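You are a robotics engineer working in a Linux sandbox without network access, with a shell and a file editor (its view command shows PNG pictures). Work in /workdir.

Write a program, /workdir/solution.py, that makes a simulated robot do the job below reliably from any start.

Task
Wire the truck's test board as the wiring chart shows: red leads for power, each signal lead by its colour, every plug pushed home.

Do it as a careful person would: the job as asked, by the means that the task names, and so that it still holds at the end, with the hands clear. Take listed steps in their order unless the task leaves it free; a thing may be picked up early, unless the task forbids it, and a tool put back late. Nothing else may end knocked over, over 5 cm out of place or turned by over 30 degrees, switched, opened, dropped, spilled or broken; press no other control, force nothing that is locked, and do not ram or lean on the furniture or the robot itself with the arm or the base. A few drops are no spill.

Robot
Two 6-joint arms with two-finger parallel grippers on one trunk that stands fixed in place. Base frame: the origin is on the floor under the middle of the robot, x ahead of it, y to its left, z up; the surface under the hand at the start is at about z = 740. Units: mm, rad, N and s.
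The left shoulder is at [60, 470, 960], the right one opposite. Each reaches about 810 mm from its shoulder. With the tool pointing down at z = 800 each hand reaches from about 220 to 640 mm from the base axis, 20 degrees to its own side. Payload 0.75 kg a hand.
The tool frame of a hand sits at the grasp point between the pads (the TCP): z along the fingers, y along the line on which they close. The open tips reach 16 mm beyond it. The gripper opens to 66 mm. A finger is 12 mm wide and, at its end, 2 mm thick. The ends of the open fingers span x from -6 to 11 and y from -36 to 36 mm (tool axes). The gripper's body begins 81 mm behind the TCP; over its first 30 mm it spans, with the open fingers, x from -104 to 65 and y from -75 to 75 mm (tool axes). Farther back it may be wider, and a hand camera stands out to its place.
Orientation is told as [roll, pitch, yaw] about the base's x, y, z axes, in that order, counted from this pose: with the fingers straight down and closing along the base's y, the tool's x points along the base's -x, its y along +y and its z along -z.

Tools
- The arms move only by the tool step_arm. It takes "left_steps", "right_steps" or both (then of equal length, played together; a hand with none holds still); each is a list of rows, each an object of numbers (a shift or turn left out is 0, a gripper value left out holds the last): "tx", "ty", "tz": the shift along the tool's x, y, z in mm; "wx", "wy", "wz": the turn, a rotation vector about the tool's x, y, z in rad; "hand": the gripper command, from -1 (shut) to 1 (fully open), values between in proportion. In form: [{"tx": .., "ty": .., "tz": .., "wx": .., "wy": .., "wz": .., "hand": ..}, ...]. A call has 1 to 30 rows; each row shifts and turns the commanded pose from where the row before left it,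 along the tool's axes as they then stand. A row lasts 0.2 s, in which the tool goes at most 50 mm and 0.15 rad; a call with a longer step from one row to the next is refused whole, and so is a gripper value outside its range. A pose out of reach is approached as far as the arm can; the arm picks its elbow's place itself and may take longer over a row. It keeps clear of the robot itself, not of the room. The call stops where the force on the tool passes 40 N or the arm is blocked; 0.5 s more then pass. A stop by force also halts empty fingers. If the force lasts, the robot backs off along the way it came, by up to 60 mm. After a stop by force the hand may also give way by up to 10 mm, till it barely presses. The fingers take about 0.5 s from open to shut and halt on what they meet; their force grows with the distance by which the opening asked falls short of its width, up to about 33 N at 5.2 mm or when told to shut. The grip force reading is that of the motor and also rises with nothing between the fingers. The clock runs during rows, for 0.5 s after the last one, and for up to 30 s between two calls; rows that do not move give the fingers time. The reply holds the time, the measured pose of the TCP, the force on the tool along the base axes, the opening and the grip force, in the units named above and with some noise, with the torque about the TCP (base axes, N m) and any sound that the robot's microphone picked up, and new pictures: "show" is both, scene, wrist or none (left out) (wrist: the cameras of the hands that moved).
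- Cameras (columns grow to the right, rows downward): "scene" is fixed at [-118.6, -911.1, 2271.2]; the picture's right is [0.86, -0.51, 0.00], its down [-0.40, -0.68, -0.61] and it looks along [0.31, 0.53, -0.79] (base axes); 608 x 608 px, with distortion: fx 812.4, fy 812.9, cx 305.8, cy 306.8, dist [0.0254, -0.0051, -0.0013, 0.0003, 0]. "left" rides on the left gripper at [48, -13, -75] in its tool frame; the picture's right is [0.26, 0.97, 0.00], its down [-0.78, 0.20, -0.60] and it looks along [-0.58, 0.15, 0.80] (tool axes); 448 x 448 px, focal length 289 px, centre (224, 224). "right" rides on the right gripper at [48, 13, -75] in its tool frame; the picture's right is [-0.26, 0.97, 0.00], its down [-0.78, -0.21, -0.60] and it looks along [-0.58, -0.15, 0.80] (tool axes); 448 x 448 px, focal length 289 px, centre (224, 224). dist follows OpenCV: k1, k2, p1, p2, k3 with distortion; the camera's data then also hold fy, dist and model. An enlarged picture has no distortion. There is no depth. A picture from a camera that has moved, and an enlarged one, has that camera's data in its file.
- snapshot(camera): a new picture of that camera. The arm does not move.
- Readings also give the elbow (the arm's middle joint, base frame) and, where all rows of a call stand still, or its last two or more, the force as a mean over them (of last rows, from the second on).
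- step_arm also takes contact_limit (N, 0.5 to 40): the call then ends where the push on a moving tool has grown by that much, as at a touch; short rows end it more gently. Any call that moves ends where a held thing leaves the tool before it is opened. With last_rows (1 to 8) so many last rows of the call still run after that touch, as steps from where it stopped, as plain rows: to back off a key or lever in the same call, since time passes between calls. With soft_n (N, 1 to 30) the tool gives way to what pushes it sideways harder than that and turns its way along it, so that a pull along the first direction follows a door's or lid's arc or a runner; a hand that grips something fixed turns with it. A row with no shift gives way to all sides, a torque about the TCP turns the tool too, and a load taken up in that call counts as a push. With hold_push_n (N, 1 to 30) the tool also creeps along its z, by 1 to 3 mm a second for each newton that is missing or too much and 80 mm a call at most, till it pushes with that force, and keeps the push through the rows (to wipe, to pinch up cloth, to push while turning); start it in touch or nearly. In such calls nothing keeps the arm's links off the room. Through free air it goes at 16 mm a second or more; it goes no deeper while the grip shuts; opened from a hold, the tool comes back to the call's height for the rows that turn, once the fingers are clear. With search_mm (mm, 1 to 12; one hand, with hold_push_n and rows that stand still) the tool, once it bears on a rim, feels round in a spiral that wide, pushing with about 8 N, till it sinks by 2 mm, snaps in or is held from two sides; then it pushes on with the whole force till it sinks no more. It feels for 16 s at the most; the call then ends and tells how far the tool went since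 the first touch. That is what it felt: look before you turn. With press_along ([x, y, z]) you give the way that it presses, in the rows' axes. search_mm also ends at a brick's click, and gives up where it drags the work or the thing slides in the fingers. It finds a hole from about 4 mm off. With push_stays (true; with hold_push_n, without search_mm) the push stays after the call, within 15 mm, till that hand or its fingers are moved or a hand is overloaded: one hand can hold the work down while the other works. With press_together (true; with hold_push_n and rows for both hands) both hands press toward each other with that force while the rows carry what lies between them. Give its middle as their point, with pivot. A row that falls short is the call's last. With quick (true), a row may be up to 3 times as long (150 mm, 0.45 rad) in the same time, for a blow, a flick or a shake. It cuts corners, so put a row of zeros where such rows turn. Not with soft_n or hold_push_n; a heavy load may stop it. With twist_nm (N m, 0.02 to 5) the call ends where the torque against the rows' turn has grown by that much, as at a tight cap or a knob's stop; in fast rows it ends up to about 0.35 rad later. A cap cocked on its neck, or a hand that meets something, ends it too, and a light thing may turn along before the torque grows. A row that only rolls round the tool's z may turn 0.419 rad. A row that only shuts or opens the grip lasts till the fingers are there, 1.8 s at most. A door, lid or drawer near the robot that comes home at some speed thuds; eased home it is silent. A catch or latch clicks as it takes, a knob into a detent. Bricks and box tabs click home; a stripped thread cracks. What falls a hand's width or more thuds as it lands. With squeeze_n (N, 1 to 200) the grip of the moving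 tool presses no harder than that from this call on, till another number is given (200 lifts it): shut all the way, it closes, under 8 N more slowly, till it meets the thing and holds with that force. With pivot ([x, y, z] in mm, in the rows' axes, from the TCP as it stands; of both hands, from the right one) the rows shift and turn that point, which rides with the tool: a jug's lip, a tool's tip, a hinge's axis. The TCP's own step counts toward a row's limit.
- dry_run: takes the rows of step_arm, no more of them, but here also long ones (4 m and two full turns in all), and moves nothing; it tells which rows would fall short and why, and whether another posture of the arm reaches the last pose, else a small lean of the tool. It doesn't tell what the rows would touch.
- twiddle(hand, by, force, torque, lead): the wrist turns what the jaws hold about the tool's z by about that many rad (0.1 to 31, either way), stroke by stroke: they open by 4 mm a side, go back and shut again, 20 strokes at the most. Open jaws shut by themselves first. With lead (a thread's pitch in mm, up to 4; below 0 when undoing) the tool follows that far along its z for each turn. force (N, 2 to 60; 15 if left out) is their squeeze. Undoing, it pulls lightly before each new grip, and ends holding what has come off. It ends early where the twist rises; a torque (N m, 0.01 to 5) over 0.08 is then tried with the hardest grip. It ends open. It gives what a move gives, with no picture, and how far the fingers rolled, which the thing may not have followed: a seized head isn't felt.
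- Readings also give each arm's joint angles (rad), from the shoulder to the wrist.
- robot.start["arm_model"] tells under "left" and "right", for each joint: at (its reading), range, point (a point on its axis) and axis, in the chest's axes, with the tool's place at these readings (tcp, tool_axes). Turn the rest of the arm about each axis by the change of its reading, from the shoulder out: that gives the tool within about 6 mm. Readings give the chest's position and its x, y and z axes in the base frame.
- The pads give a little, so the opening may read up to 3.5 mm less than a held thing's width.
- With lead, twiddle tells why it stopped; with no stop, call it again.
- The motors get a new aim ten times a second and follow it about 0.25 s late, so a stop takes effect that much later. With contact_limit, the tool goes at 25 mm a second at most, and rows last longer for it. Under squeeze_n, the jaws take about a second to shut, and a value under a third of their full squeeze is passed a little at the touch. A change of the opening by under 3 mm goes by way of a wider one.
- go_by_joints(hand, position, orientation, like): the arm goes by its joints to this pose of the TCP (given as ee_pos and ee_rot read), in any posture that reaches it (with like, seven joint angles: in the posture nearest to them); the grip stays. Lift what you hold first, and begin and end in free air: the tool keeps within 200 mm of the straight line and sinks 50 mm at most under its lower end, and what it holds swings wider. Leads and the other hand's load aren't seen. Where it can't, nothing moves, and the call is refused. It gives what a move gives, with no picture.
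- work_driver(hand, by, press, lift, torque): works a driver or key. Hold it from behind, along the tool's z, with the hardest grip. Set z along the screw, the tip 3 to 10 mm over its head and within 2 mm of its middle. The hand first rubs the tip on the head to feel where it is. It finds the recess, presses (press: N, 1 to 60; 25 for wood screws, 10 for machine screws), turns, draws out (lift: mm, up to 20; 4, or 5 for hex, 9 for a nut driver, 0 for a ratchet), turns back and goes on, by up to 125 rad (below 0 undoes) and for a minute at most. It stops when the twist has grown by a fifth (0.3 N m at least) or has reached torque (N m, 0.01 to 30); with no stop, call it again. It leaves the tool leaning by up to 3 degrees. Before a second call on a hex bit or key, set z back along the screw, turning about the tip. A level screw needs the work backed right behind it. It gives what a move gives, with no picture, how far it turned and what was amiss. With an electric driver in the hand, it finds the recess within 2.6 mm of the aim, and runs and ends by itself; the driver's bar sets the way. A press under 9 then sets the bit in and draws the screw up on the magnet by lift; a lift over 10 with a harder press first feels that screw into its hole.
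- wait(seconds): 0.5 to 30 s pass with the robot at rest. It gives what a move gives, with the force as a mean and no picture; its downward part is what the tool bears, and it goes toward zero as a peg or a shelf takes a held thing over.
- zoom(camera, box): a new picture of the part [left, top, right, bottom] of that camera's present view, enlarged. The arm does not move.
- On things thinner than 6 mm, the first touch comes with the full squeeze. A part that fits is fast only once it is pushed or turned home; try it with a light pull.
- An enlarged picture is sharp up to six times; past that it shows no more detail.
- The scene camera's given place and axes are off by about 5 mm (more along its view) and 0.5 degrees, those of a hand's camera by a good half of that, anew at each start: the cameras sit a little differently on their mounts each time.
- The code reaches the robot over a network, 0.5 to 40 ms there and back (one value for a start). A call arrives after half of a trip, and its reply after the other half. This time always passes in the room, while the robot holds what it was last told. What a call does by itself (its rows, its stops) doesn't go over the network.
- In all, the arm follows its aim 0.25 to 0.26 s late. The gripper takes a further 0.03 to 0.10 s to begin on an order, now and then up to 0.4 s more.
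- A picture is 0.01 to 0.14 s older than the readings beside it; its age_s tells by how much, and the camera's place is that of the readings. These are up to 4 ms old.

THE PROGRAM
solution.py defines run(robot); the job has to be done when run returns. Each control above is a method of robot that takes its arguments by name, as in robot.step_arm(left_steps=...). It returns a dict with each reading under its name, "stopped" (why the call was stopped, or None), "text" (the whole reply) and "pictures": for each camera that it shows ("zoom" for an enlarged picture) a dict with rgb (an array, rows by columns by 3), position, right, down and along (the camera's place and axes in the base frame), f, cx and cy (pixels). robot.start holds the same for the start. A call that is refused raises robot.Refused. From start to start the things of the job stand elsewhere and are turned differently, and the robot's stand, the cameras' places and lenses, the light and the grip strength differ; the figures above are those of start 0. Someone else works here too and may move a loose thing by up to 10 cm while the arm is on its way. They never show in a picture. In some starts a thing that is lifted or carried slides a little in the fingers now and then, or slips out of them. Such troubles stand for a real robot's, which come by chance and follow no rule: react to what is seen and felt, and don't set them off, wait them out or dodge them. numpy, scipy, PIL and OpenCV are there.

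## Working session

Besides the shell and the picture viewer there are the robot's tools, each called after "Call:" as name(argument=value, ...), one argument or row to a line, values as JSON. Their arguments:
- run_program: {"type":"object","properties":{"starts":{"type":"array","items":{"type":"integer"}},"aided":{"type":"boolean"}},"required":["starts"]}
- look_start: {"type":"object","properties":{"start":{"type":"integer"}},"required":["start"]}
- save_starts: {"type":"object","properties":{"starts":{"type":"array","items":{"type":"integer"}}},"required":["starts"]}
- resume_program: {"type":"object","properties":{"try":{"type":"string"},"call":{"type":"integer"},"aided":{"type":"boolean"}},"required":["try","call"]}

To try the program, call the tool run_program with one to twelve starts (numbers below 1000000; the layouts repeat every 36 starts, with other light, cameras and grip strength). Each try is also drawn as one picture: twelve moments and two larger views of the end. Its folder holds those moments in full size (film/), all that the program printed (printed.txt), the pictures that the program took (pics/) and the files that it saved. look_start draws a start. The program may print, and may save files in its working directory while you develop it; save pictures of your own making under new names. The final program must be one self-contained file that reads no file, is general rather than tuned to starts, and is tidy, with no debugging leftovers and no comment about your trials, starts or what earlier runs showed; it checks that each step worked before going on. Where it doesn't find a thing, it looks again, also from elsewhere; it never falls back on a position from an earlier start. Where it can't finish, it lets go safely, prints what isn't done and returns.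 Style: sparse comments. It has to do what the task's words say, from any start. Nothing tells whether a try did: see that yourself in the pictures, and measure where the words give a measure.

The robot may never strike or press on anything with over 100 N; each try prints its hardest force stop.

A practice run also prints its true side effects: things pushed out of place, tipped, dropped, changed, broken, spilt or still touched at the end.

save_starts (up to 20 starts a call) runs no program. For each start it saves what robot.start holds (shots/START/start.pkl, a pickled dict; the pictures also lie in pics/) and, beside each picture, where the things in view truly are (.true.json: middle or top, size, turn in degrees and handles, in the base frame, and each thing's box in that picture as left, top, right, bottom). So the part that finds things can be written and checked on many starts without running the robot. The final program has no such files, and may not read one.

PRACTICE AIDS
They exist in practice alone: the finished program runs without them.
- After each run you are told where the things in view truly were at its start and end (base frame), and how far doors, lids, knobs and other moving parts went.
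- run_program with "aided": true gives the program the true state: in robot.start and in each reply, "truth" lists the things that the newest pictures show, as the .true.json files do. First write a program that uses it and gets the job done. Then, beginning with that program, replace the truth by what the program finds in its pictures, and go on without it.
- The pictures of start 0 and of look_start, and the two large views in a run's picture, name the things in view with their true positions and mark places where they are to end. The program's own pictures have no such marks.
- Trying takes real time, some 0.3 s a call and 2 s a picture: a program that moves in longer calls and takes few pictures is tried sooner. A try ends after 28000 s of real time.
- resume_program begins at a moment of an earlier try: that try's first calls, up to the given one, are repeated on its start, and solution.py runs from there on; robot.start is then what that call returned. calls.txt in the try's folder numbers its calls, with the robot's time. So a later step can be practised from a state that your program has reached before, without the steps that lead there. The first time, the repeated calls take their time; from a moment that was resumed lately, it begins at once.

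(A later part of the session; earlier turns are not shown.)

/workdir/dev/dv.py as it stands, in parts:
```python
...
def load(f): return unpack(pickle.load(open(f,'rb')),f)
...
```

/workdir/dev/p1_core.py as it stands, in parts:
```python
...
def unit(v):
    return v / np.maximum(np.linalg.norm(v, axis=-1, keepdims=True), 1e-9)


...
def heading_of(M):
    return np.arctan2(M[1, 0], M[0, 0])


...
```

```bash
cd /workdir; cat dev/p1b_arm.py; cat dev/dbg.py; cat dev/ed.py; cat dev/w17.py
```

```text
# ---------------------------------------------------------------- the arms

class Trail:
    """Learns each joint's friction, and how far the robot's own aim has strayed from the one reckoned here."""

    def __init__(self):
        self.friction = np.array([2, 11, 6, 5, 4, 4]) * 1e-3
        self.noise = np.array([1.2, 1.8, 3, 4, 3, 4]) * 1e-3
        self.cov = np.array([np.diag([3 * n, n]) ** 2 for n in self.noise])

    def wander(self, amount):
        self.cov[:, 0, 0] += self.noise ** 2 * amount

    def learn(self, lag, way, exact):
        """Returns the stray of the aim."""
        stray = np.zeros(6)
        for j in np.flatnonzero(way):
            h = np.array([1, way[j]])
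            variance = h @ self.cov[j] @ h + (self.noise[j] + (0 if exact else self.friction[j])) ** 2
            gain = self.cov[j] @ h / variance
            miss = np.clip(lag[j] - way[j] * self.friction[j], -4 * variance ** 0.5, 4 * variance ** 0.5)
            stray[j], self.friction[j] = gain[0] * miss, max(self.friction[j] + exact * gain[1] * miss, 0)
            self.cov[j] -= np.outer(gain, h @ self.cov[j])
        return stray


class Arm:
    def __init__(self, robot, name, calibration):
        self.robot, self.name, self.calibration = robot, name, calibration
        self.side = s = 1 if name == 'left' else -1
        self.part = slice(4, 10) if name == 'left' else slice(10, 16)
        model = robot.start['arm_model'][name]
        points, self.q = np.array(model['point']), np.array(model['at'])[JOINTS]
        self.shoulder = points[1] + np.round(robot.start['chest position'])
        links = np.diff([points[1], points[3], points[5], model['tcp']], axis=0)
        self.upper, self.fore, self.hand = np.linalg.norm(links, axis=1)
        self.crank = np.arccos(links[0, 2] / self.upper) - self.q[1]
        self.nominal_mount = pose(axes((0.2561 * s, 0.9666, 0), (-0.7756, 0.2055 * s, -0.5968),
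                                       (-0.5769, 0.1529 * s, 0.8024)), (48.3, -12.8 * s, -74.6))
        self.mount, self.blur, self.cast, self.bias = self.nominal_mount, 0.0, np.ones(3, np.float32), np.zeros(3)
        self.take(robot.start)
        self.aim, self.lag, self.way, self.trail, self.heard = self.q, np.zeros(6), np.zeros(6), Trail(), ''

    def forward(self, q):
        """The tool's pose in the base frame and its Jacobian."""
        up = -self.side * Z
        base = turn(up * q[0])
        elbow = self.shoulder + self.upper * base @ turn(Y * (q[1] + self.crank)) @ Z
        forearm = base @ turn(Y * (q[1] + q[2])) @ turn(up * q[3])
        wrist = elbow + self.fore * forearm[:, 2]
        R = forearm @ turn(Y * q[4]) @ turn(up * q[5])
        tcp = wrist + self.hand * R[:, 2]
        hinges = np.array([up, base[:, 1], base[:, 1], forearm @ up, forearm[:, 1], R @ up])
        levers = tcp - np.array([self.shoulder, self.shoulder, elbow, wrist, wrist, wrist])
        return pose(R, tcp), np.vstack([np.cross(hinges, levers).T, hinges.T])

    def joints_for(self, target):
        """The joint readings at which the tool truly stands at `target`, or as near as the arm stretches."""
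        M = self.calibration.board() @ target
        x, y, z = M[:3, 3] - self.hand * M[:3, 2] - self.shoulder
        a, b = self.upper, self.fore
        bend = np.arccos(np.clip((x * x + y * y + z * z - a * a - b * b) / (2 * a * b), -1, 1))
        tilt = np.arctan2(np.hypot(x, y), z) - np.arctan2(b * np.sin(bend), a + b * np.cos(bend))
        heading = np.arctan2(y, x)
        W = (turn(Z * heading) @ turn(Y * (tilt + bend))).T @ M[:3, :3]
        q = np.array([heading, tilt - self.crank, bend + self.crank, np.arctan2(W[1, 2], W[0, 2]),
                      np.arccos(np.clip(W[2, 2], -1, 1)), np.arctan2(W[2, 1], -W[2, 0])])
        q[[0, 3, 5]] *= -self.side
        return q - self.calibration.state[self.part]

    def nearness(self, q):
        """By how much the gripper is too near the robot's body (mm); below zero where it is clear."""
        M = self.forward(q)[0]
        x, y, z = apply(M, TIPS)
        fingers = 200 + min(50 * abs(M[0, 1]), 36) + 62 * M[0, 2]
        body = 236 + 14 * (abs(y) > 290) + 30 * max(M[0, 0], 0) + 120 * M[0, 2]
        return max(fingers, body) - x - np.interp(z, (790, 860, 1100), (0, 25, 200))

    def strain(self, target):
        """Zero where the arm is at ease; it grows toward full stretch, a straight wrist, joints' ends and the body."""
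        q = self.joints_for(target)
        level = np.array([q[1], -q[2], abs(q[3]), -q[4], q[4], abs(q[5]), -99])
        easy, limit = np.array([[1.0, -0.75, 1.4, -0.55, 1.9, 2.4, -14], [1.17, -0.42, 2.6, -0.12, 2.12, 2.95, -2]])
        if target[0, 3] + self.calibration.state[0] < 350:
            level[6] = self.nearness(q)
        excess = np.maximum((level - easy) / (limit - easy), 0)
        return 6 * np.sum(excess ** 2) if excess.max() < 1 else np.inf

    def turns_freely(self, start, end):
        """Tells whether the wrist gets from one pose to the other without going the long way round."""
        return abs(self.joints_for(end)[5] - self.joints_for(start)[5]) < 3.3

    def tool(self):
        """The true pose of the tool in the board's frame."""
        return inverse(self.calibration.board()) @ self.forward(self.q + self.calibration.state[self.part])[0]

    def set_reading(self, M, q):
        here, J = self.forward(q)
        weight = np.r_[[0.012] * 3, [2.5] * 3]
        A = J * weight[:, None]
        q = q + np.linalg.solve(A.T @ A + np.eye(6) * 0.5, A.T @ (gap(M, here) * weight))
        self.calibration.drift(self.part, q - self.q)
        self.q = q

    def take(self, reply):
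        def get(key):
            return np.array(reply[f'{self.name}_{key}'], float)

        self.set_reading(pose(Rotation.from_euler('xyz', get('ee_rot')).as_matrix() @ DOWN, get('ee_pos')),
                         get('joint angles')[JOINTS])
        self.width, self.force = float(get('grip_width')), get('contact_force')

    def leg(self, start, end, speed, ease):
        """Joint angles, one set a row, that carry the tool along a straight line while the wrist turns evenly."""
        a, b = self.forward(start)[0], self.forward(end)[0]
        count = int(max(np.linalg.norm(gap(a, b)[:3]) / 20, np.abs(end - start).max() / 0.1)) + 1
        qs, poses, bend = [start], [a], np.zeros(6)
        for s in np.arange(1, count) / count:
            q = start + s * (end - start)
            for _ in range(2):
                M, J = self.forward(q + bend)
                A, miss = J[:3, :3], a[:3, 3] + s * (b - a)[:3, 3] - M[:3, 3]
                bend[:3] += np.linalg.solve(A.T @ A + 400 * np.eye(3), A.T @ miss)
            qs.append(q + bend)
            poses.append(M)
        qs, poses = np.array(qs + [end]), poses + [b]
        steps = np.array([gap(there, here) for here, there in zip(poses, poses[1:])])
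        time = np.cumsum(np.max([np.linalg.norm(steps[:, :3], axis=1) / speed, np.linalg.norm(steps[:, 3:], axis=1)
                                 / 0.125, np.abs(np.diff(qs, axis=0)).max(1) / 0.25], 0) + 1e-6)
        rows = np.cumsum([0.6] + [1] * max(int(np.ceil(time[-1] - 0.6 - sum(ease))), 0) + ease)
        return np.array([np.interp(rows / rows[-1] * time[-1], np.r_[0, time], column) for column in qs.T]).T

    def play(self, aims, opening=None, rest=0, **options):
        """Commands one set of joint angles a row; tells whether all rows ran."""
        rows, here = [], self.forward(self.aim)[0]
        for aim in aims:
            there = self.forward(aim)[0]
            step = gap(there, here)
            parts = int(max(np.linalg.norm(step[:3]) / 49.5, np.linalg.norm(step[3:]) / 0.148)) + 1
            for k in range(parts):
                R = turn(step[3:] * k / parts) @ here[:3, :3]
                values = np.r_[R.T @ step[:3], R.T @ step[3:]] / parts
                rows.append(dict(zip(('tx', 'ty', 'tz', 'wx', 'wy', 'wz'), values.tolist())))
            self.aim, here = aim, there
        rows += [{'tx': 0.0} for _ in range(rest)]
        if opening is not None:
            rows = rows or [{}]
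            rows[len(rows) // 2]['hand'] = 2 * min(opening, OPENING) / OPENING - 1
        for first in range(0, len(rows), 30):
            reply = self.robot.step_arm(**{f'{self.name}_steps': rows[first:first + 30]}, **options)
            self.take(reply)
            self.heard += str(reply.get('heard', ''))
            if reply['stopped'] or any('out of reach' in key for key in reply):
                note('STOP', self.name, reply['stopped'], [k for k in reply if 'reach' in k], self.q, self.force)  #D
                self.aim = self.q
                self.trail.wander(60)
                return False
        return True

    def go(self, *targets, speed=44.0, exact=False, again=False, **options):
        """Moves through poses or joint angles, leading each joint by what it will trail.

        An exact move eases out; made again, it allows for most of the lag that it had before.
        """
        qs, before = [self.q], self.q
        ease = [step / speed for step in (22, 11, 5, 3.5, 3, 2) if step < speed] if exact else [0.5, 0.2]
        for k, target in enumerate(targets):
            end = target if target.ndim == 1 else self.joints_for(target)
            qs.extend(self.leg(qs[-1], end, speed, ease if k == len(targets) - 1 else []))
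        extra = (self.lag - self.way * self.trail.friction) * 0.6 * again
        anchor, self.way, aims = qs[0].copy(), np.zeros(6), []
        for q in qs[1:]:
            moves = np.abs(q - anchor) > 6e-4
            self.way[moves], anchor[moves] = np.sign(q - anchor)[moves], q[moves]
            aims.append(q + self.way * self.trail.friction + extra)
        done = self.play(aims, **options)
        self.moves.append((exact and done, before, qs[-1], self.aim, self.q, self.way.copy(), self.trail.friction.copy()))  #D
        self.trail.wander(min(0.1 + 6 * np.abs(self.q - before).max(), 4))
        if done:
            self.aim = self.aim - self.trail.learn(self.aim - self.q, self.way, exact)
        self.lag = self.aim - self.q
        return done

    def press(self, target, point, force):
        """Goes on from an exact move and aims past the target, so that the soft joints give this force at a point."""
        q = self.joints_for(target)
        M, J = self.forward(q)
        force = self.calibration.board()[:3, :3] @ force
        torques = J.T @ np.r_[force, np.cross(M[:3, :3] @ point, force)] / 1000
        aim = q + self.lag + torques / STIFFNESS
        return self.play([(self.aim + aim) / 2, aim])

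    def correct(self, shift):
        """Adds a small shift to the aim."""
        done = self.play([self.aim + self.joints_for(shifted(self.tool(), shift)) - self.joints_for(self.tool())])
        self.lag = self.aim - self.q
        return done

    def relax(self):
        """Takes the push off the joints."""
        return self.play([self.q])

    def grip(self, opening):
        return self.play([], opening)

    def rise(self, *targets, **options):
        """Lifts the empty hand clear and takes it on; tells whether it got there."""
        for _ in range(3):
            if self.go(raised(self.tool(), 70), *targets, **options):
                return True
            self.go(shifted(self.tool(), np.array([-15, 0, 15])), speed=10)
        return False

    def touch_down(self):
        """Lowers the fingers till they bear on the table."""
        for _ in range(9):
            height = apply(self.tool(), TIPS)[2] - TABLE
            note(' height %.1f' % height, self.force)  #D
            touches = self.force[2] > (9 if height > 0.9 else 4)
            if touches or height < -9 or not self.correct(-np.clip(height + 1.2, 1.8, 3) * Z):
                break

    def let_go(self, opening):
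        self.relax()
        self.grip(opening)
        self.go(backed(self.tool(), 40), speed=20)

    def look(self, box=None):
        if box is None:
            picture = self.robot.snapshot(camera=self.name)['pictures'][self.name]
        else:
            picture = self.robot.zoom(camera=self.name, box=box)['pictures']['zoom']
        cam = pose(axes(picture['right'], picture['down'], picture['along']), picture['position'])
        self.set_reading(cam @ inverse(self.nominal_mount), self.q)
        return View(picture, self)

    def look_at(self, point, size):
        """An enlarged picture, `size` pixels of the whole view wide, around a point."""
        local = apply(inverse(self.tool() @ self.mount), point)
        size = int(np.clip(size, SIZE // 6 + 1, SIZE))
        corner = np.clip(local[:2] / max(local[2], 1.0) * FOCAL + SIZE / 2 - size / 2, 0, SIZE - size)
        left, top = (int(v) for v in corner)
        return self.look([left, top, left + size, top + size])


# ---- debugging aids
import pickle, time
np.set_printoptions(precision=1, suppress=True, linewidth=200)
_count = [0]; _clock = [0.0]; _notes = open('notes.txt', 'w'); _truth = [None]
Arm.moves = []
def note(*a):
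    print('%4.0f v%d' % (_clock[0], _count[0]), *a, file=_notes, flush=True)
def pack(view):
    return dict(png=cv2.imencode('.png', np.uint8(view.raw))[1], blur=view.blur, bits=np.packbits(view.free), f=view.f, centre=view.centre, cam=view.cam, mount=view.mount, cast=view.cast,
             width=view.width, name=view.arm.name, truth=_truth[0], board=view.arm.calibration.board(), q=view.arm.q, tool=view.arm.tool())
def dump(view, tag, **more):
    _count[0] += 1
    pickle.dump(dict(pack(view), tag=tag, **more), open('v%04d_%s.pkl' % (_count[0], tag), 'wb'))

def chart_picture(planner, goal):
    ch = planner.chart; im = np.clip(np.nan_to_num(ch.even) * 215, 0, 255).astype(np.uint8)[::-1, ::-1].copy()
    px = lambda P: np.round((ch.grid[-1, -1, :2] - np.asarray(P)[..., :2])[..., ::-1]).astype(np.int32)
    for lead in planner.leads:
        c = (255, 0, 255) if goal and lead in goal.movers else (0, 200, 0) if goal and lead is goal.lead else (0, 255, 255)
        for p in px(lead.path[::14]).tolist(): cv2.circle(im, p, 1, c, -1)
        for plug in lead.loose: cv2.line(im, *px(apply(plug.pose, [[18, 0, 0], [30, 0, 0]])).tolist(), c, 2)
        if lead.riders: cv2.putText(im, 'u', px(lead.path[154] - 8).tolist(), 0, .5, (255, 0, 0), 2)
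    if goal: cv2.polylines(im, [px(loop_of(goal.socket))], False, (0, 160, 0), 1)
    cv2.putText(im, '%s %.0fs' % (_count[0], _clock[0]), (5, 410), 0, .7, (255, 255, 0), 2)
    return im
def dump_state(planner, goal):
    _count[0] += 1
    cv2.imwrite('c%04d.jpg' % _count[0], chart_picture(planner, goal)[..., ::-1], [cv2.IMWRITE_JPEG_QUALITY, 92])
    note('leads', ' '.join('%s%s(%.0f,%.0f|%.0f|%s)' % (l.colour[:3], '' if len(l.plugs) == 2 else '1', *l.path[-1], l.cost, ','.join('%.1f/%.0f' % (p.score, p.clutter) for p in l.loose)) for l in planner.leads))
    if goal: note('goal', goal.lead.colour, goal.socket, '%.1f' % goal.cost, [l.colour for l in goal.movers], 'trouble %.1f' % planner.trouble(goal.lead, goal.plug, goal.socket))

class Rec:
    def __init__(self, robot):
        self.robot, self.start, self.Refused, self.log, self.t0 = robot, robot.start, robot.Refused, [], time.time()
    def __getattr__(self, name):
        def call(**kw):
            t = time.time(); r = getattr(self.robot, name)(**kw)
            _clock[0] = r.get('clock', _clock[0]); _truth[0] = r.get('truth', _truth[0])
            if r.get('heard') and r['heard'] != 'snap': note('HEARD', r['heard'])
            self.log.append((name, kw, {k: v for k, v in r.items() if k not in ('pictures', 'text', 'truth')}, time.time() - t))
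            return r
        return call
    def save(self, end=False):
        pickle.dump(({k: v for k, v in self.start.items() if k != 'pictures'}, self.log, Arm.moves), open('log.pkl', 'wb'))
        if not end and _clock[0] > 2600: raise Stuck('dev time cap')
        if end: print('real %.0f s, cpu %.0f s, sim %.0f s, %d calls, home %d' % (time.time() - self.t0, time.process_time(), _clock[0], len(self.log), len(self.job.home)))
def sub(path, old, new):
    s=open(path).read(); assert s.count(old)==1,(path,old[:60],s.count(old)); open(path,'w').write(s.replace(old,new))
def between(path, a, b, new):
    s=open(path).read(); assert s.count(a)==1,(path,a,s.count(a)); i=s.index(a); j=s.index(b,i) if b else len(s); open(path,'w').write(s[:i]+new+s[j:])
C,A,P,T,J,D=('/workdir/dev/'+n+'.py' for n in ('p1_core','p1b_arm','p2_plugs','p3_task','p4_job','dbg'))
import sys,re
exec(open('/workdir/dev/dv.py').read().split("if __name__")[0])
def upended(view, M):
    eye = view.cam[:3, 3]
    place = eye + (M[:3, 3] - eye) * (TABLE + 8 - eye[2]) / (M[2, 3] - eye[2])
    guess = pose(turn(Z * heading_of(M)) @ turn(X * np.pi / 2), place)
    return seek_plug(view, 'yellow', guess, (3, 1, 3, 0.2, 0.15, 0.1), (5, 0, 4, 0, 0, 0))
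ims=[]; R=[]
for run in sys.argv[1:]:
    for v in views(run,'hover')+views(run,'gone'):
        col,M0=v.plugs[0]
        if col!='yellow' or M0[2,3]>-15: continue
        ch=Chart(M0[:2,3],(65,65),TABLE+POWER.rest).enter(v)
        found=[M for _,M in find_plugs(ch,col,0.55) if np.linalg.norm((M-M0)[:2,3])<24]
        if not found: print(run,v.file[-15:],'none'); continue
        M,s=fit_plug(v,col,found[0],(3,3,0.7,0.15,0.1,0.2)); E,e=upended(v,found[0])
        R.append((s,e))
        if s<0.72 or e>s-.1:
            print(run,v.file[-15:],'flat %.2f edge %.2f'%(s,e),E[:3,3].round(1),'%.0f'%np.degrees(heading_of(E)),'up %.2f'%E[2,1])
            im=draw(v,False,[(col,E if e>s else M)],False); u=SIZE-1-v.project(E[:3,3]); ims.append(cv2.resize(cv2.getRectSubPix(im,(80,80),tuple(u)),(160,160),interpolation=cv2.INTER_CUBIC))
print(len(R),np.percentile([s for s,e in R if s>e],[1,10,50]),np.percentile([e-s for s,e in R if s>e],[50,90,99]))
sheet(ims,10)
```

```bash
cd /workdir; cat dev/w15.py; echo ------; cat dev/w16.py; echo ------; cat dev/sim.py; echo -----; cat dev/dv.py | head -60
```

```text
import sys,re
exec(open('/workdir/dev/dv.py').read().split("if __name__")[0])
cv2.setNumThreads(1)
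out=[]
for d in sorted(sum([glob.glob('/workdir/runs/%s'%a) for a in sys.argv[2:]],[])):
    L=open(d+'/notes.txt').read().split('\n'); shifts={}
    states=[int(l.split()[1][1:]) for l in L if ' leads ' in l]
    for i,l in enumerate(L):
        m=re.search(r'v(\d+) PLAN shift (\w+) \[(.*?)\] for (\w+) (\d+) \d+ \(\'(\w+)\', (\d+)\) to \[(.*?)\]',l)
        if m:
            rest=' '.join(itertools.takewhile(lambda x:' leads ' not in x,L[i:])); t=re.search(r'tilt (\S+)',rest)
            if ' laid ' in rest and 'HEARD' not in rest: shifts[int(m[1])]=dict(run=d[-11:],v=int(m[1]),col=m[2],end=np.array(m[3].split(),float),arm=m[6],step=int(m[7]),spot=np.array(m[8].split(),float),tilt=float(t[1]) if t else 0.)
    ch=Chart((-170,0),(210,540),TABLE+5); files={int(f.split('/')[-1][1:5]):f for f in glob.glob(d+'/v*_survey.pkl')}; pend=None; home=[]
    def stock(col):
        n=sum(COLOUR_AT[k]==col and k not in home for k in COLOUR_AT)
        pl=[Plug(col,M) for _,M in find_plugs(ch,col,0.75)[:n]]
        return pl,(find_leads(ch,pl) if pl else [])
    for n in sorted(list(files)+states):
        if n in files:
            v=load(files[n]); home=v.home; ch.enter(*v.all); continue
        if pend:
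            pl,_=stock(pend['col']); new=[p for p in pl if not any(alike(p.pose,q) for q in pend['others'])]
            pend['after']=[inverse(lying(shape_of(pend['col']),*pend['spot']))@p.pose for p in new]; out.append(pend); pend=None
        if n in shifts:
            s=shifts[n]; pl,leads=stock(s['col'])
            if not leads: continue
            lead=min(leads,key=lambda l:np.linalg.norm(l.path[[0,-1]]-s['end'],axis=1).min())
            flip=np.linalg.norm(lead.path[0]-s['end'])<np.linalg.norm(lead.path[-1]-s['end'])
            s.update(path=lead.path[::-1] if flip else lead.path,before=[p.pose for p in lead.plugs],others=[p.pose for p in pl if p not in lead.plugs]); pend=s
    print(d,len(out),flush=True)
pickle.dump(out,open('/workdir/out/w15_%s.pkl'%sys.argv[1],'wb'))
------
import sys,re
exec(open('/workdir/dev/dv.py').read().split("if __name__")[0])
S=sum([pickle.load(open(f,'rb')) for f in glob.glob('/workdir/out/w15_*.pkl')],[])
for pw in (True,False):
    R=[s for s in S if (s['col']=='yellow')==pw]; print('power' if pw else 'signal',len(R),collections.Counter(len(s['after']) for s in R))
    R=[s for s in R if len(s['after'])==2 and len(s['before'])==2]
    for s in R:
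        a=sorted(s['after'],key=lambda M:-M[1,3]); s['xy']=np.array([M[:2,3] for M in a]); s['h']=np.array([heading_of(M) for M in a])
        s['spread']=s['xy'][0,1]-s['xy'][1,1]; s['was']=np.linalg.norm((s['before'][0]-s['before'][1])[:2,3])
        p=s['path']; al=unit(np.gradient(p,axis=0)); ang=np.unwrap(np.arctan2(al[:,1],al[:,0])); k=s['step']
        s['bend']=abs(ang[min(k+30,len(ang)-1)]-ang[max(k-30,0)])
        s['miss']=np.abs(s['xy']-[[0,22],[0,-22]]).max()
    def table(name,key,edges):
        print(' by',name)
        for lo,hi in zip(edges,edges[1:]):
            G=[s for s in R if lo<=key(s)<hi]
            if G: print('   %5.1f-%5.1f n=%3d spread'%(lo,hi,len(G)),np.percentile([s['spread'] for s in G],[10,50,90]).round(),'mid y',np.percentile([s['xy'][:,1].mean() for s in G],[10,50,90]).round(),'x',np.percentile([s['xy'][:,0] for s in G],[10,50,90]).round(),'|h|',np.percentile([abs(s['h']) for s in G],[50,90]).round(1))
    table('off',lambda s:abs(s['step']-154),[0,5,15,25,35,55,200])
    table('was',lambda s:s['was'],[0,50,70,100,140,400])
    table('bend',lambda s:s['bend'],[0,.5,1,1.5,2,2.5,9])
    table('tilt',lambda s:abs(s['tilt']),[0,.05,.12,1])
    table('heading',lambda s:abs(s['spot'][2]),[0,.1,.4,.7,1,2])
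    if pw:
        for s in sorted(R,key=lambda s:-s['miss'])[:34]: print(s['run'],s['v'],s['arm'][0],s['step'],'bend %.1f was %.0f'%(s['bend'],s['was']),s['spot'],s['xy'].round().ravel(),s['h'].round(1),'tilt',s['tilt'],'pinch x %.0f'%s['path'][s['step'],0])
    ok=[]
    for s in R:
        p=s['path']; k=s['step']; al=unit(np.gradient(p,axis=0))[k]; to=p[[0,-1]].mean(0)-p[k]; skew=np.sign(al[0]*to[1]-al[1]*to[0])*(154-k)
        if abs(skew)>=20: ok.append(np.sign(skew)==(1 if s['xy'][0,0]<s['xy'][1,0] else -1))
    print('SIGN',np.mean(ok),len(ok))
------
"""idealised planner run: sim.py s,s,.. [v]"""
import sys,time,types; sys.path.insert(0,'/workdir/dev')
from dv import *
src=open('/workdir/dev/dbg.py').read(); _count=[0]; _clock=[0]; exec(src[src.index('def chart_picture'):src.index('def dump_state')])
RGB={'red':(.78,.2,.19),'yellow':(1.05,.8,.18),'orange':(1.,.52,.23),'green':(.22,.6,.37),'blue':(.24,.42,.87),'purple':(.55,.27,.72),'black':(.2,.2,.21)}
def render(ch,world):
    S=4; im=np.ones((ch.grid.shape[0]*S,ch.grid.shape[1]*S,3),np.float32)*.95
    px=lambda P: np.round(((np.asarray(P)[...,:2]-ch.grid[0,0,:2])[...,::-1]+.4)*S).astype(np.int32)
    for col,poses,path in world:
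        c=np.array(RGB[cable_of(col)]); w=17 if col=='yellow' else 13
        cv2.polylines(im,[px(path)],False,tuple(c*.6),w); cv2.polylines(im,[px(path)],False,tuple(c),w-7)
        for M in poses:
            sh=shape_of(col)
            if M[2,3]>-5: continue
            for solid,cc in zip(sh.solids[::-1],(RGB['black'],RGB[col] if sh is POWER else (.7,.7,.7),RGB[col])): cv2.fillConvexPoly(im,cv2.convexHull(px(apply(M,solid))),cc)
    ch.even[:]=cv2.resize(im,ch.grid.shape[1::-1],interpolation=cv2.INTER_AREA); ch.eyes[:]=ch.grid+1e5*Z; ch.enter()
def join(A,B,sh):
    a,b=(apply(M,sh.tail*X)[:2] for M in (A,B)); t=np.linspace(0,1,60)[:,None]
    for k in np.arange(10,400,2):
        u=Y[:2]*np.sign(a[1]-b[1]); m=(a+b)/2*[0,1]+[min(a[0],b[0])-k,0]; C=[a,a-min(k,50)*A[:2,0],m+45*u,m-45*u,b-min(k,50)*B[:2,0],b]
        p=sum(c*w*t**i*(1-t)**(5-i) for i,(c,w) in enumerate(zip(C,(1,5,10,10,5,1))))
        if np.linalg.norm(np.diff(p,axis=0),axis=1).sum()>305: break
    return p
def u_shape(sh,x,y,h):
    F=pose(turn(Z*h),(x,y,TABLE+sh.rest)); t=np.linspace(-np.pi/2,np.pi/2,15)
    P=np.vstack([[sh.tail,-22,0],np.c_[-139-22*np.cos(t),22*np.sin(t),0*t],[sh.tail,22,0]])
    return [F@pose(np.eye(3),(0,s,0)) for s in (-22,22)],apply(F,P)[:,:2]
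rng=np.random.default_rng(0); verbose='v' in sys.argv
for s in sys.argv[1].split(','):
    rob=types.SimpleNamespace(start=pickle.load(open('/workdir/shots/%s/start.pkl'%s,'rb'))); cal=Calibration(); arms=[Arm(rob,n,cal) for n in ('left','right')]
    P=Planner(arms); fs=select("22:"+s,"survey")[:4]
    for f in fs: v=load(f); P.chart.enter(*v.all)
    cal.state[:3]=v.board[:3,3]; cal.state[3]=heading_of(v.board)
    if 'near' in sys.argv: cal.state[0]=483
    if 'far' in sys.argv: cal.state[0]=583
    t0=time.time(); P.take_stock(); log=[]; ims=[]; T=np.zeros(3)
    L=list(P.leads); world=[]
    while L:
        l=next((l for l in L if not any(l in o.riders for o in L)),L[0]); L.remove(l); world.append([l.colour,[p.pose for p in l.plugs],l.path])
    log.append('(%d/%d r%d)'%(len(P.loose),len(P.leads),sum(len(l.riders) for l in P.leads)))
    for n in range(60):
        t=time.time(); g=P.choose(); T[0]+=time.time()-t; _count[0]=n
        if g is None: break
        if not g.lead.loose: ims.append(chart_picture(P,g)); log.append('LOST'); verbose=True; break
        P.idle+=1; tr=P.trouble(g.lead,g.plug,g.socket)
        if P.idle>6: print([(l.colour,len(l.plugs),l.cost,[(p.clutter,P.plan(p.pose,g.socket).cost) for p in l.loose]) for l in [g.lead]],[w.cost for w in P.ways[g.socket]]); verbose=True; break
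        if g.movers:
            ims.append(chart_picture(P,g))
            lead=min(g.movers,key=lambda lead:(len(lead.riders&g.movers),lead is g.lead,lead.line[:,0].mean())); P.restless+=lead is g.lead
            t=time.time(); r=P.plan_shift(lead,g) if lead.socket is None else P.plan_move(g.plug,g); T[1]+=time.time()-t
            if r and lead.socket is not None: r=r[0],np.r_[r[1][:2,3],heading_of(r[1])]
        else: lead=g.lead
        w=min(world,key=lambda w:min(np.linalg.norm(M[:2,3]-lead.loose[0].pose[:2,3]) for M in w[1])); world=[o for o in world if o is not w]+[w]
        if g.movers:
            if r is None and 'dbg' in sys.argv: print([(round(p.cost,1),p.arm.name,int(p.step),round(p.yaw,1)) for p in P.pinches(lead)[:8]],P.spots(lead,g)[:3]); [print(p.arm.joints_for(h),p.arm.strain(h)) for p in P.pinches(lead)[:2] for u,d in [carriage(lead,p,P.spots(lead,g)[0][1])] for h in (u[0],u[-1],d[0],d[-1])]; sys.exit()
            if r is None: log.append('NOSHIFT'); P.attempt(lead.path[0]); continue
            pinch,spot=r; log.append('%s%s%s'%(lead.colour[:3],'*' if lead is g.lead else '','' if lead.socket is None else 'H')+('[%.0f]'%P.last if P.last>12 else ''))
            q=spot+rng.normal(size=3)*[5,8,.05]
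            if lead.socket is None: w[1],w[2]=u_shape(lead.shape,*q)
            else: w[1]=[lead.plugs[0].pose,trailing(lying(lead.shape,*q),lead.socket)]; w[2]=join(*w[1],lead.shape)
        else:
            plug=g.plug; k=int(np.argmin([np.linalg.norm(M[:2,3]-plug.pose[:2,3]) for M in w[1]]))
            if g.lead.socket is None: w[1][1-k]=trailing(w[1][1-k],g.socket)
            w[1][k]=plug.pose=seat(plug.shape,g.socket); plug.socket=g.socket; P.home[g.socket]=plug; w[2]=join(*w[1],plug.shape); P.idle=P.restless=0
            log.append(str(g.socket)+('<%.0f>'%tr if tr>5 else ''))
        render(P.chart,world); t=time.time(); P.take_stock(); T[2]+=time.time()-t
    print(s,'x%.0f'%cal.state[0],'home',len(P.home),'shifts',n-len(P.home),T.round(),' '.join(log),flush=True)
    if verbose: sheet(ims[:15],3,size=600)
-----
import sys,glob; sys.path.insert(0,'/workdir/dev')
from u import pickle,save
def note(*a,**k): pass
def dump(*a,**k): pass
for _f in sorted(glob.glob('/workdir/dev/p[0-9]*.py')): exec(compile(open(_f).read(),_f,'exec'))
np.set_printoptions(precision=2,suppress=True,linewidth=200)
def unpack(d,f):
    v=View.__new__(View); v.__dict__.update(d); v.even=None; v.file=f
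    if 'png' in d: v.rgb=cv2.imdecode(d['png'],1)
    v.develop(v.rgb,d.get('blur',0.))
    v.free=np.unpackbits(d['bits']).reshape(SIZE,SIZE)>0 if 'bits' in d else v.finger_mask()==0
    v.all=[v]+[unpack(m,f) for m in d.get('more',[])]
    return v
def load(f): return unpack(pickle.load(open(f,'rb')),f)
def run_dir(n):
    n,_,s=str(n).partition(':'); return sorted(glob.glob('/workdir/runs/%03d_start%s'%(int(n),s or '*')))[0]
def views(n,pat='*'): return [load(f) for f in sorted(glob.glob(run_dir(n)+'/v[0-9]*_'+pat+'.pkl'))]
def draw(v,board=True,plugs=None,fingers=True,gain=1):
    im=np.clip(v.rgb*gain,0,255).astype(np.uint8)
    if board:
        for a,b in zip(v.project(EDGE_AT-EDGE_HALF),v.project(EDGE_AT+EDGE_HALF)):
            if abs(a).max()<2000: cv2.line(im,tuple((a*16).astype(int)),tuple((b*16).astype(int)),(255,0,255),1,cv2.LINE_AA,4)
    if fingers:
        c,_=cv2.findContours((~v.free).astype(np.uint8),cv2.RETR_LIST,cv2.CHAIN_APPROX_NONE); cv2.drawContours(im,c,-1,(0,120,120),1)
    for col,M in (plugs if plugs is not None else getattr(v,'plugs',[])):
        for s in shape_of(col).solids: cv2.polylines(im,[cv2.convexHull(np.clip(v.project(apply(M,s))*16,-1e6,1e6).astype(np.int32))],True,(255,255,255),1,cv2.LINE_AA,4)
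    im=np.ascontiguousarray(im[::-1,::-1])
    cv2.putText(im,v.file.split('/')[-1][1:-4],(3,14),0,.55,(255,255,0),1,cv2.LINE_AA)
    return im
def topdown(v,x=(50,-340),half=350,y=None,step=1.):
    y=v.cam[1,3] if y is None else y
    g=np.stack(np.meshgrid(np.arange(x[0],x[1],-step),np.arange(y+half,y-half,-step),[TABLE+2],indexing='ij'),-1)[:,:,0]
    im=np.zeros(g.shape,np.float32)
    for w in v.all:
        e=sample(w.masked(w.balanced()*215),w.project(g)); im=np.where(np.isfinite(e),e,im)
    im=np.clip(im,0,255).astype(np.uint8)
    def px(P):
        P=v.on_level(v.project(np.asarray(P,float)),TABLE+2); return np.stack([(y+half-P[...,1])/step,(x[0]-P[...,0])/step],-1)
    cv2.putText(im,v.file.split('/')[-2][4:]+' '+v.file.split('/')[-1][1:-4],(3,im.shape[0]-6),0,.5,(255,255,0),1,cv2.LINE_AA)
    return im,px
def sheet(ims,cols=4,name='m',size=None):
    if size: ims=[cv2.resize(i,(size,size*i.shape[0]//i.shape[1]),interpolation=cv2.INTER_AREA) for i in ims]
    ims=list(ims)+[ims[0]*0]*(-len(ims)%cols); save(name,np.vstack([np.hstack(ims[i:i+cols]) for i in range(0,len(ims),cols)]))
def select(run,spec):
    fs=sorted(glob.glob(run_dir(run)+'/v[0-9]*.pkl')); sel=[]
    for a in spec.split(','):
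        if a[0].isdigit():
            lo,_,hi=a.partition('-'); sel+=[f for f in fs if int(lo)<=int(f.split('/')[-1][1:5])<=int(hi or lo)]
        else: sel+=[f for f in fs if a in f.split('/')[-1]]
    return sel
if __name__=='__main__':
    args=[a for a in sys.argv[1:] if a not in ('raw','top')]; raw='raw' in sys.argv
    sel=[f for r,s in zip(args[::2],args[1::2]) for f in select(r,s)][:24]
    if 'top' in sys.argv:
        ims=[]
        for f in sel:
            v=load(f); im,px=topdown(v)
            for col,M in ([] if raw else getattr(v,'plugs',[])): cv2.arrowedLine(im,*[tuple(p) for p in px(apply(M,[[0,0,0],[28,0,0]])).astype(int).tolist()],(0,255,255),1,cv2.LINE_AA)
            for A,B in ([] if raw else getattr(v,'pairs',[])): cv2.line(im,*[tuple(p) for p in px([A[:3,3],B[:3,3]]).astype(int).tolist()],(255,0,255),1,cv2.LINE_AA)
            ims.append(im)
```

```bash
cd /workdir; cat dev/n.py; python3 dev/w17.py 28:32 28:54 2>&1 | tail -30
```

```text
"""compact notes: n.py RUN[:start] [from_time [to_time]] [full]"""
import sys,glob,re,itertools
n,_,s=sys.argv[1].partition(':'); full='full' in sys.argv; a=[x for x in sys.argv[2:] if x!='full']
t0=float(a[0]) if a else 0; t1=float(a[1]) if len(a)>1 else 1e9
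for d in sorted(glob.glob('/workdir/runs/%03d_start%s'%(int(n),s or '*'))):
    print('==',d.split('/')[-1])
    L=[l.rstrip() for l in open(d+'/notes.txt') if re.match(r' *\d+ v\d',l) and t0<=float(l.split()[0])<=t1]
    sq=lambda l: re.sub(r'\[ +','[',re.sub(r' +',' ',l.strip())).replace('. ',' ').replace('.]',']')
    if full:
        for l in L: print(sq(l)[:260])
        continue
    i=0; out=[]
    while i<len(L):
        l=L[i]
        if ' PLAN ' in l:
            j=i+1
            while j<len(L) and not re.search(r' (PLAN|survey|leads|EMPTY) ',L[j]): j+=1
            body=L[i+1:j]; odd=[b for b in body if re.search('BAD|GONE|DROP|STOP|HEARD|ODD|NOHOLE',b) and 'contact_limit' not in b and 'has grown' not in b]
            tries=sum(' try ' in b for b in body); home=any('HOME' in b for b in body); w=sq(l).split()
            if 'shift' in l: p='%s %s S:%s%s'%(w[0],w[1],w[4][:3],'*' if w[4]==w[8] and w[10]=='1' else '')+('' if any('laid' in b for b in body) else ' --')
            else: p='%s %s %s%s'%(w[0],w[1],w[3][:3],w[4])+('' if home and tries==1 else ' %s%d'%('ok' if home else '--',tries))
            out.append(p+''.join(' !'+k+('x%d'%len(list(g))).replace('x1','') for k,g in itertools.groupby(re.sub(r'STOP (\w)\w+ None.*',r'REACH',re.sub(r'STOP \w+ stopped.*','FORCE',' '.join(sq(b).split()[2:])))[:20] for b in odd))); i=j
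        else:
            if re.search('EMPTY|CREPT|STOP|HEARD',l): out.append(sq(l)[:60])
            i+=1
    print(' | '.join(out))
28:32 v0073_hover.pkl flat 0.37 edge 0.63 [-147.3  241.3  -22.6] -127 up 0.98
28:32 v0080_hover.pkl flat 0.36 edge 0.76 [-147.6  241.1  -22.5] -122 up 0.96
28:32 v0086_hover.pkl flat 0.37 edge 0.76 [-151.5  242.6  -24.8] -129 up 0.97
28:32 v0092_hover.pkl flat 0.31 edge 0.84 [-152.4  243.6  -24.5] -128 up 0.96
28:32 v0098_hover.pkl flat 0.25 edge 0.79 [-151.3  246.4  -24.2] -129 up 0.96
28:32 v0102_hover.pkl flat 0.37 edge 0.76 [-151.5  246.7  -23.8] -129 up 0.96
28:32 v0108_hover.pkl flat 0.34 edge 0.79 [-151.2  249.2  -23. ] -130 up 0.96
28:32 v0114_hover.pkl flat 0.39 edge 0.76 [-152.2  252.1  -24.5] -137 up 0.97
28:32 v0120_hover.pkl flat 0.39 edge 0.70 [-152.9  251.8  -24.7] -136 up 0.97
28:32 v0126_hover.pkl flat 0.48 edge 0.79 [-157.3  251.9  -25.6] -138 up 0.96
28:32 v0132_hover.pkl flat 0.28 edge 0.74 [-152.2  252.6  -24.7] -128 up 0.95
28:32 v0138_hover.pkl flat 0.38 edge 0.61 [-150.1  254.3  -25.3] -126 up 0.98
28:32 v0153_hover.pkl flat 0.35 edge 0.62 [-145.3  256.9  -25. ] -124 up 0.99
28:32 v0340_hover.pkl flat 0.34 edge 0.66 [-173.5  143.9  -26. ] 177 up 1.00
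28:32 v0344_hover.pkl flat 0.24 edge 0.81 [-172.6  138.6  -25.5] 178 up 1.00
28:32 v0365_hover.pkl flat 0.38 edge 0.88 [-178.6   51.7  -24.1] -89 up 0.97
28:32 v0371_hover.pkl flat 0.35 edge 0.76 [-180.5   53.4  -22.3] -88 up 0.96
28:32 v0375_hover.pkl flat 0.31 edge 0.83 [-181.5   52.7  -23.7] -89 up 0.96
28:32 v0381_hover.pkl flat 0.30 edge 0.90 [-177.6   58.8  -24.4] -88 up 0.95
28:32 /v0077_gone.pkl flat 0.38 edge 0.72 [-149.3  238.5  -24.1] -127 up 0.97
28:32 /v0144_gone.pkl flat 0.30 edge 0.67 [-145.7  254.8  -25.5] -121 up 0.94
28:32 /v0147_gone.pkl flat 0.29 edge 0.58 [-146.5  255.7  -25.5] -122 up 0.95
28:32 /v0150_gone.pkl flat 0.29 edge 0.71 [-146.7  255.   -25.8] -121 up 0.94
28:54 v0168_hover.pkl flat 0.29 edge 0.52 [-140.9  -33.4  -23.5] -29 up 0.99
28:54 v0174_hover.pkl flat 0.53 edge 0.41 [-123.4  -34.8  -23.9] -41 up 0.93
43 [0.58 0.89 0.94] [-0.33 -0.24 -0.14]
```

```bash
cd /workdir; grep -hE "close|BAD GRIP|GONE|PLAN yel|PLAN move|PLAN unplug| down " runs/028_start32/notes.txt | awk '{k=substr($2,2)+0; if ((k>=70&&k<=155)||(k>=338&&k<=384)) print}' | sed 's/  */ /g' | cut -c1-110 | head -90; grep -h "BAD GRIP" runs/02[5-8]_start*/notes.txt | awk '{print $NF}' | sort -n | tr '\n' ' '
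```

```text
 504 v72 PLAN yellow 5 [-146. 238.] -130 deg cost 0.0 left lean 30 [-0. -0. -0.] twist -0.0
 518 v74 close 0.28 [-154.7 231.7 -24.4] [ 24.9 0.4 -124.8]
 526 v76 PLAN yellow 5 [-146. 240.] -130 deg cost 0.0 left lean 30 [-0. -0. -0.] twist -0.0
 536 v77 GONE
 544 v79 PLAN yellow 5 [-146. 240.] -130 deg cost 0.0 left lean 30 [-0. -0. -0.] twist -0.0
 558 v81 close 0.33 [-155.8 231.5 -26.3] [ 23.8 1.4 -124.8]
 560 v81 down [ 0.5 -0.4 0.2] [ 0.5 -0.1 0.7]
 560 v81 BAD GRIP 8.0
 563 v82 down [-1.9 0.9 -1.1] [ 1.9 -1.4 -2.4]
 564 v82 BAD GRIP 8.0
 572 v85 PLAN yellow 5 [-148. 242.] -130 deg cost 0.0 left lean 30 [-0. -0. -0.] twist -0.0
 587 v87 close 0.33 [-157.4 236.9 -25.3] [ 22.5 2.4 -126.9]
 588 v87 down [-0.3 0.4 0.3] [ 0.4 -0.1 1.4]
 589 v87 BAD GRIP 8.0
 592 v88 down [-1.9 0.1 -2.1] [-0.8 -0.4 -3. ]
 592 v88 BAD GRIP 8.0
 601 v91 PLAN yellow 5 [-148. 244.] -140 deg cost 0.1 left lean 25 [-0. -0. -0.] twist -0.0
 614 v93 close 0.39 [-160.4 235.9 -27.9] [ 21.7 5.8 -129.2]
 616 v93 down [-1.8 0.1 0.6] [0.1 0.1 1.1]
 616 v93 BAD GRIP 7.8
 619 v94 down [-2. 0.2 -0.4] [-1.3 0.5 -2.2]
 620 v94 BAD GRIP 8.0
 628 v97 PLAN yellow 5 [-148. 246.] -140 deg cost 0.1 left lean 25 [-0. -0. -0.] twist -0.0
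 640 v99 close 0.24 [-161. 228.1 -35.7] [ 16.8 11.5 -116.9]
 648 v101 PLAN yellow 5 [-148. 246.] -140 deg cost 0.1 left lean 25 [-0. -0. -0.] twist -0.0
 662 v103 close 0.39 [-159.9 239. -27.9] [ 21.3 6. -130.6]
 663 v103 down [ 1.2 0.5 -0.5] [ 1.7 -0.1 4.6]
 664 v103 BAD GRIP 8.0
 666 v104 down [-0.2 0.3 -2.1] [-0.7 0.2 -0.7]
 667 v104 BAD GRIP 8.0
 676 v107 PLAN yellow 5 [-148. 248.] -140 deg cost 0.1 left lean 25 [-0. -0. -0.] twist -0.0
 689 v109 close 0.41 [-161.5 240.2 -28.8] [ 20.7 7.3 -132.4]
 691 v109 down [-0.3 -0.2 0.5] [ 0.1 -0.7 0.5]
 692 v109 BAD GRIP 7.8
 694 v110 down [-1.7 0.8 -0.1] [-0.7 -0.1 -2.1]
 695 v110 BAD GRIP 8.0
 704 v113 PLAN yellow 5 [-148. 250.] -140 deg cost 0.1 left lean 25 [-0. -0. -0.] twist -0.0
 717 v115 close 0.41 [-162.5 244.1 -28.9] [ 21.5 5.9 -135.4]
 719 v115 down [0.8 0.7 0.8] [1.2 0.3 1.9]
 720 v115 BAD GRIP 8.0
 722 v116 down [ 0.1 0.4 -0.7] [ 0.8 0.3 -1.7]
 723 v116 BAD GRIP 8.0
 732 v119 PLAN yellow 5 [-148. 250.] -140 deg cost 0.1 left lean 25 [-0. -0. -0.] twist -0.0
 744 v121 close 0.39 [-160.1 246.2 -25.4] [ 23.4 4.5 -134.4]
 746 v121 down [-0.1 -0.2 -0.6] [ 1.9 -0.5 0.6]
 747 v121 BAD GRIP 8.0
 749 v122 down [-1.2 0.4 -2.4] [ 1.9 -1.9 -2.1]
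 750 v122 BAD GRIP 7.8
 759 v125 PLAN yellow 5 [-150. 252.] -140 deg cost 0.1 left lean 25 [-0. -0. -0.] twist -0.0
 770 v127 close 0.36 [-166.5 235. -35.7] [ 18.1 12.5 -124. ]
 772 v127 down [ 1.3 -1.3 1.1] [-0.2 1.2 3.7]
 773 v127 BAD GRIP 5.4
 775 v128 down [-0.6 -0.2 -2.2] [ 0.2 -0.3 -1.5]
 776 v128 BAD GRIP 5.3
 785 v131 PLAN yellow 5 [-146. 252.] -140 deg cost 0.1 left lean 25 [-0. -0. -0.] twist -0.0
 797 v133 close 0.35 [-160.9 233.3 -37.9] [ 12. 12.7 -117.2]
 799 v133 down [ 0.3 -0.5 1. ] [0.2 3.5 5.5]
 800 v133 BAD GRIP 5.8
 802 v134 down [-1. -0.1 -1. ] [ 0.7 0. -1.9]
 803 v134 BAD GRIP 5.1
 812 v137 PLAN yellow 5 [-144. 254.] -130 deg cost 0.0 left lean 30 [-0. -0. -0.] twist -0.0
 825 v139 close 0.56 [-161.7 226.4 -43.5] [ 28. 16. -114.8]
 827 v139 down [1. 1.1 0.6] [-0.2 4.3 13.5]
 828 v139 BAD GRIP 3.1
 830 v140 down [-0.3 0.2 -1.1] [-0.1 -0.2 -1.6]
 831 v140 BAD GRIP 0.0
 840 v143 PLAN yellow 5 [-138. 256.] -130 deg cost 0.1 left lean 25 [-0. -0. -0.] twist -0.0
 850 v144 GONE
 857 v146 PLAN yellow 5 [-138. 256.] -130 deg cost 0.1 left lean 25 [-0. -0. -0.] twist -0.0
 866 v147 GONE
 873 v149 PLAN yellow 5 [-138. 256.] -130 deg cost 0.1 left lean 25 [-0. -0. -0.] twist -0.0
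 882 v150 GONE
 889 v152 PLAN move yellow [-125.3 271.2] (array([-120., 190.]), np.float64(-1.2))
 901 v154 close 0.41 [-151. 250.2 -30.6] [ 19.6 6.1 -123.3]
 903 v154 down [0.9 0.3 0.6] [0.3 0.4 6.2]
 904 v154 BAD GRIP 7.8
 906 v155 down [-1.2 -0.7 -2.1] [-0.3 0.2 -1.7]
 907 v155 BAD GRIP 7.8
2306 v339 PLAN yellow 6 [-168. 144.] -170 deg cost 0.4 left lean 25 [-0. -0. -0.] twist -0.0
2317 v341 close 0.15 [-178. 139.5 -27.9] [ 23.7 -42.6 -170. ]
2326 v343 PLAN yellow 6 [-164. 136.] 180 deg cost 1.1 left lean 20 [-0. -0. -0.] twist 0.0
2338 v345 close 0.00 [-178.8 136.2 -28.9] [ -0.7 15.9 -178.3]
2347 v347 PLAN yellow 6 [-156. 122.] 180 deg cost 0.9 left lean 20 [-0. -0. -0.] twist 0.0
2359 v349 close 0.85 [-163.6 121.5 -28.3] [ -1.1 30.7 -174.7]
2361 v349 down [-1.3 -0.8 -0.7] [-2.2 1.8 3.5]
2402 v355 down [ 0.4 -2.3 1.4] [-3.3 1.9 12.4] tilt -0.01
2442 v359 GONE
2470 v362 down [1.9 1.9 2.5] [-0.3 -4. 11.4] tilt 0.00
2494 v364 PLAN yellow 5 [-174. 50.] -100 deg cost 0.0 left lean 30 [-0. -0. -0.] twist -0.0
2503 v366 close 0.43 [-179.7 40.6 -25.8] [ 17. 9.3 -90.1]
0.0 0.0 0.0 0.0 0.0 0.0 0.0 3.1 4.8 4.8 5.1 5.3 5.4 5.8 7.7 7.8 7.8 7.8 7.8 7.8 7.8 7.8 7.8 8.0 8.0 8.0 8.0 8.0 8.0 8.0 8.0 8.0 8.0 8.0 8.0 8.0 12.3 12.8 12.8 13.3 16.2 
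```

```bash
cd /workdir; cat > dev/w18.py <<'EOF'
import sys,re
exec(open('/workdir/dev/dv.py').read().split("if __name__")[0])
S=sum([pickle.load(open(f,'rb')) for f in glob.glob('/workdir/out/w15_*.pkl')],[])
for pw in (True,False):
    R=[s for s in S if (s['col']=='yellow')==pw and len(s['after'])==2 and len(s['before'])==2]; rows=[]
    for s in R:
        p=s['path']; k=s['step']; al=unit(np.gradient(p,axis=0))[k]; to=p[[0,-1]].mean(0)-p[k]; skew=np.sign(al[0]*to[1]-al[1]*to[0])*(154-k)
        sg=1 if skew>=0 else -1
        a=sorted(s['after'],key=lambda M:-sg*M[1,3])
        rows.append([abs(skew)]+[v for M in a for v in (M[0,3],sg*M[1,3],sg*heading_of(M))])
    rows=np.array(rows); print('power' if pw else 'signal')
    for lo,hi in ((0,5),(5,15),(15,25),(25,35),(35,55),(55,200)):
        G=rows[(rows[:,0]>=lo)&(rows[:,0]<hi)]
        if len(G): print(lo,hi,len(G),'med',np.median(G,0).round(2),'mad',np.median(abs(G-np.median(G,0)),0).round(2)[1:])
EOF
python3 dev/w18.py
```

```text
power
0 5 129 med [  0.    -7.27  36.     0.03  -4.69 -32.67   0.  ] mad [3.33 6.02 0.07 3.47 6.67 0.08]
5 15 21 med [ 10.   -30.    50.     0.08  -9.21 -23.37   0.03] mad [3.65 6.47 0.12 2.4  5.37 0.05]
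15 25 17 med [ 20.   -58.2   65.55   0.33 -15.12  -8.     0.15] mad [7.47 5.15 0.15 5.11 8.31 0.05]
25 35 9 med [ 30.   -65.26  72.59   0.47 -14.33  16.     0.2 ] mad [ 3.26  4.56  0.13  3.77 12.89  0.08]
35 55 4 med [  45.   -129.26  106.81    1.2    -3.28    4.09    0.2 ] mad [15.78  4.11  0.24  3.79  4.2   0.02]
55 200 7 med [  70.   -141.39   68.13    1.25  -12.    -32.2     0.2 ] mad [12.61 17.36  0.8   7.72 22.88  0.22]
signal
0 5 183 med [  0.    -9.97  20.01  -0.2   -6.01 -20.56   0.17] mad [19.42  7.61  0.2  17.75  6.56  0.17]
5 15 31 med [ 10.   -52.3   20.    -0.35 -21.11 -14.6    0.05] mad [18.85  6.27  0.35 16.79 11.4   0.22]
15 25 14 med [ 20.   -66.25  22.68  -0.51 -24.   -17.62  -0.19] mad [18.04  4.75  0.15 31.47  7.15  0.15]
25 35 16 med [ 30.   -60.25  19.99  -0.49 -10.41 -10.28   0.28] mad [20.61  6.03  0.26 17.72 10.78  0.2 ]
35 55 17 med [ 40.   -79.74  26.    -0.35 -24.   -14.82   0.17] mad [19.74 11.24  0.22 22.    8.12  0.35]
55 200 6 med [  80.   -115.02   27.37    0.23  -34.18  -24.52    0.43] mad [16.46  3.05  1.13 22.83 27.46  1.25]
```

```bash
cd /workdir; cat dev/cm.py; python3 dev/cm.py 028:32 160 200 0.6 | tail -2
```

```text
import sys,glob,cv2,numpy as np
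run=sys.argv[1].replace(':','_start'); lo,hi=int(sys.argv[2]),int(sys.argv[3]); sc=float(sys.argv[4]) if len(sys.argv)>4 else 0.75
fs=[f for f in sorted(glob.glob(f'/workdir/runs/{run}/c0*.jpg')) if lo<=int(f[-8:-4])<=hi]
ims=[cv2.resize(cv2.imread(f),None,fx=sc,fy=sc,interpolation=cv2.INTER_AREA) for f in fs]
cols=2 if sc<=0.8 else 1
while len(ims)%cols: ims.append(ims[0]*0)
cv2.imwrite('/workdir/out/m.png',np.vstack([np.hstack(ims[i:i+cols]) for i in range(0,len(ims),cols)]))
print([f[-8:-4] for f in fs])
['0168', '0175', '0178', '0181', '0184', '0191', '0194', '0198']
```

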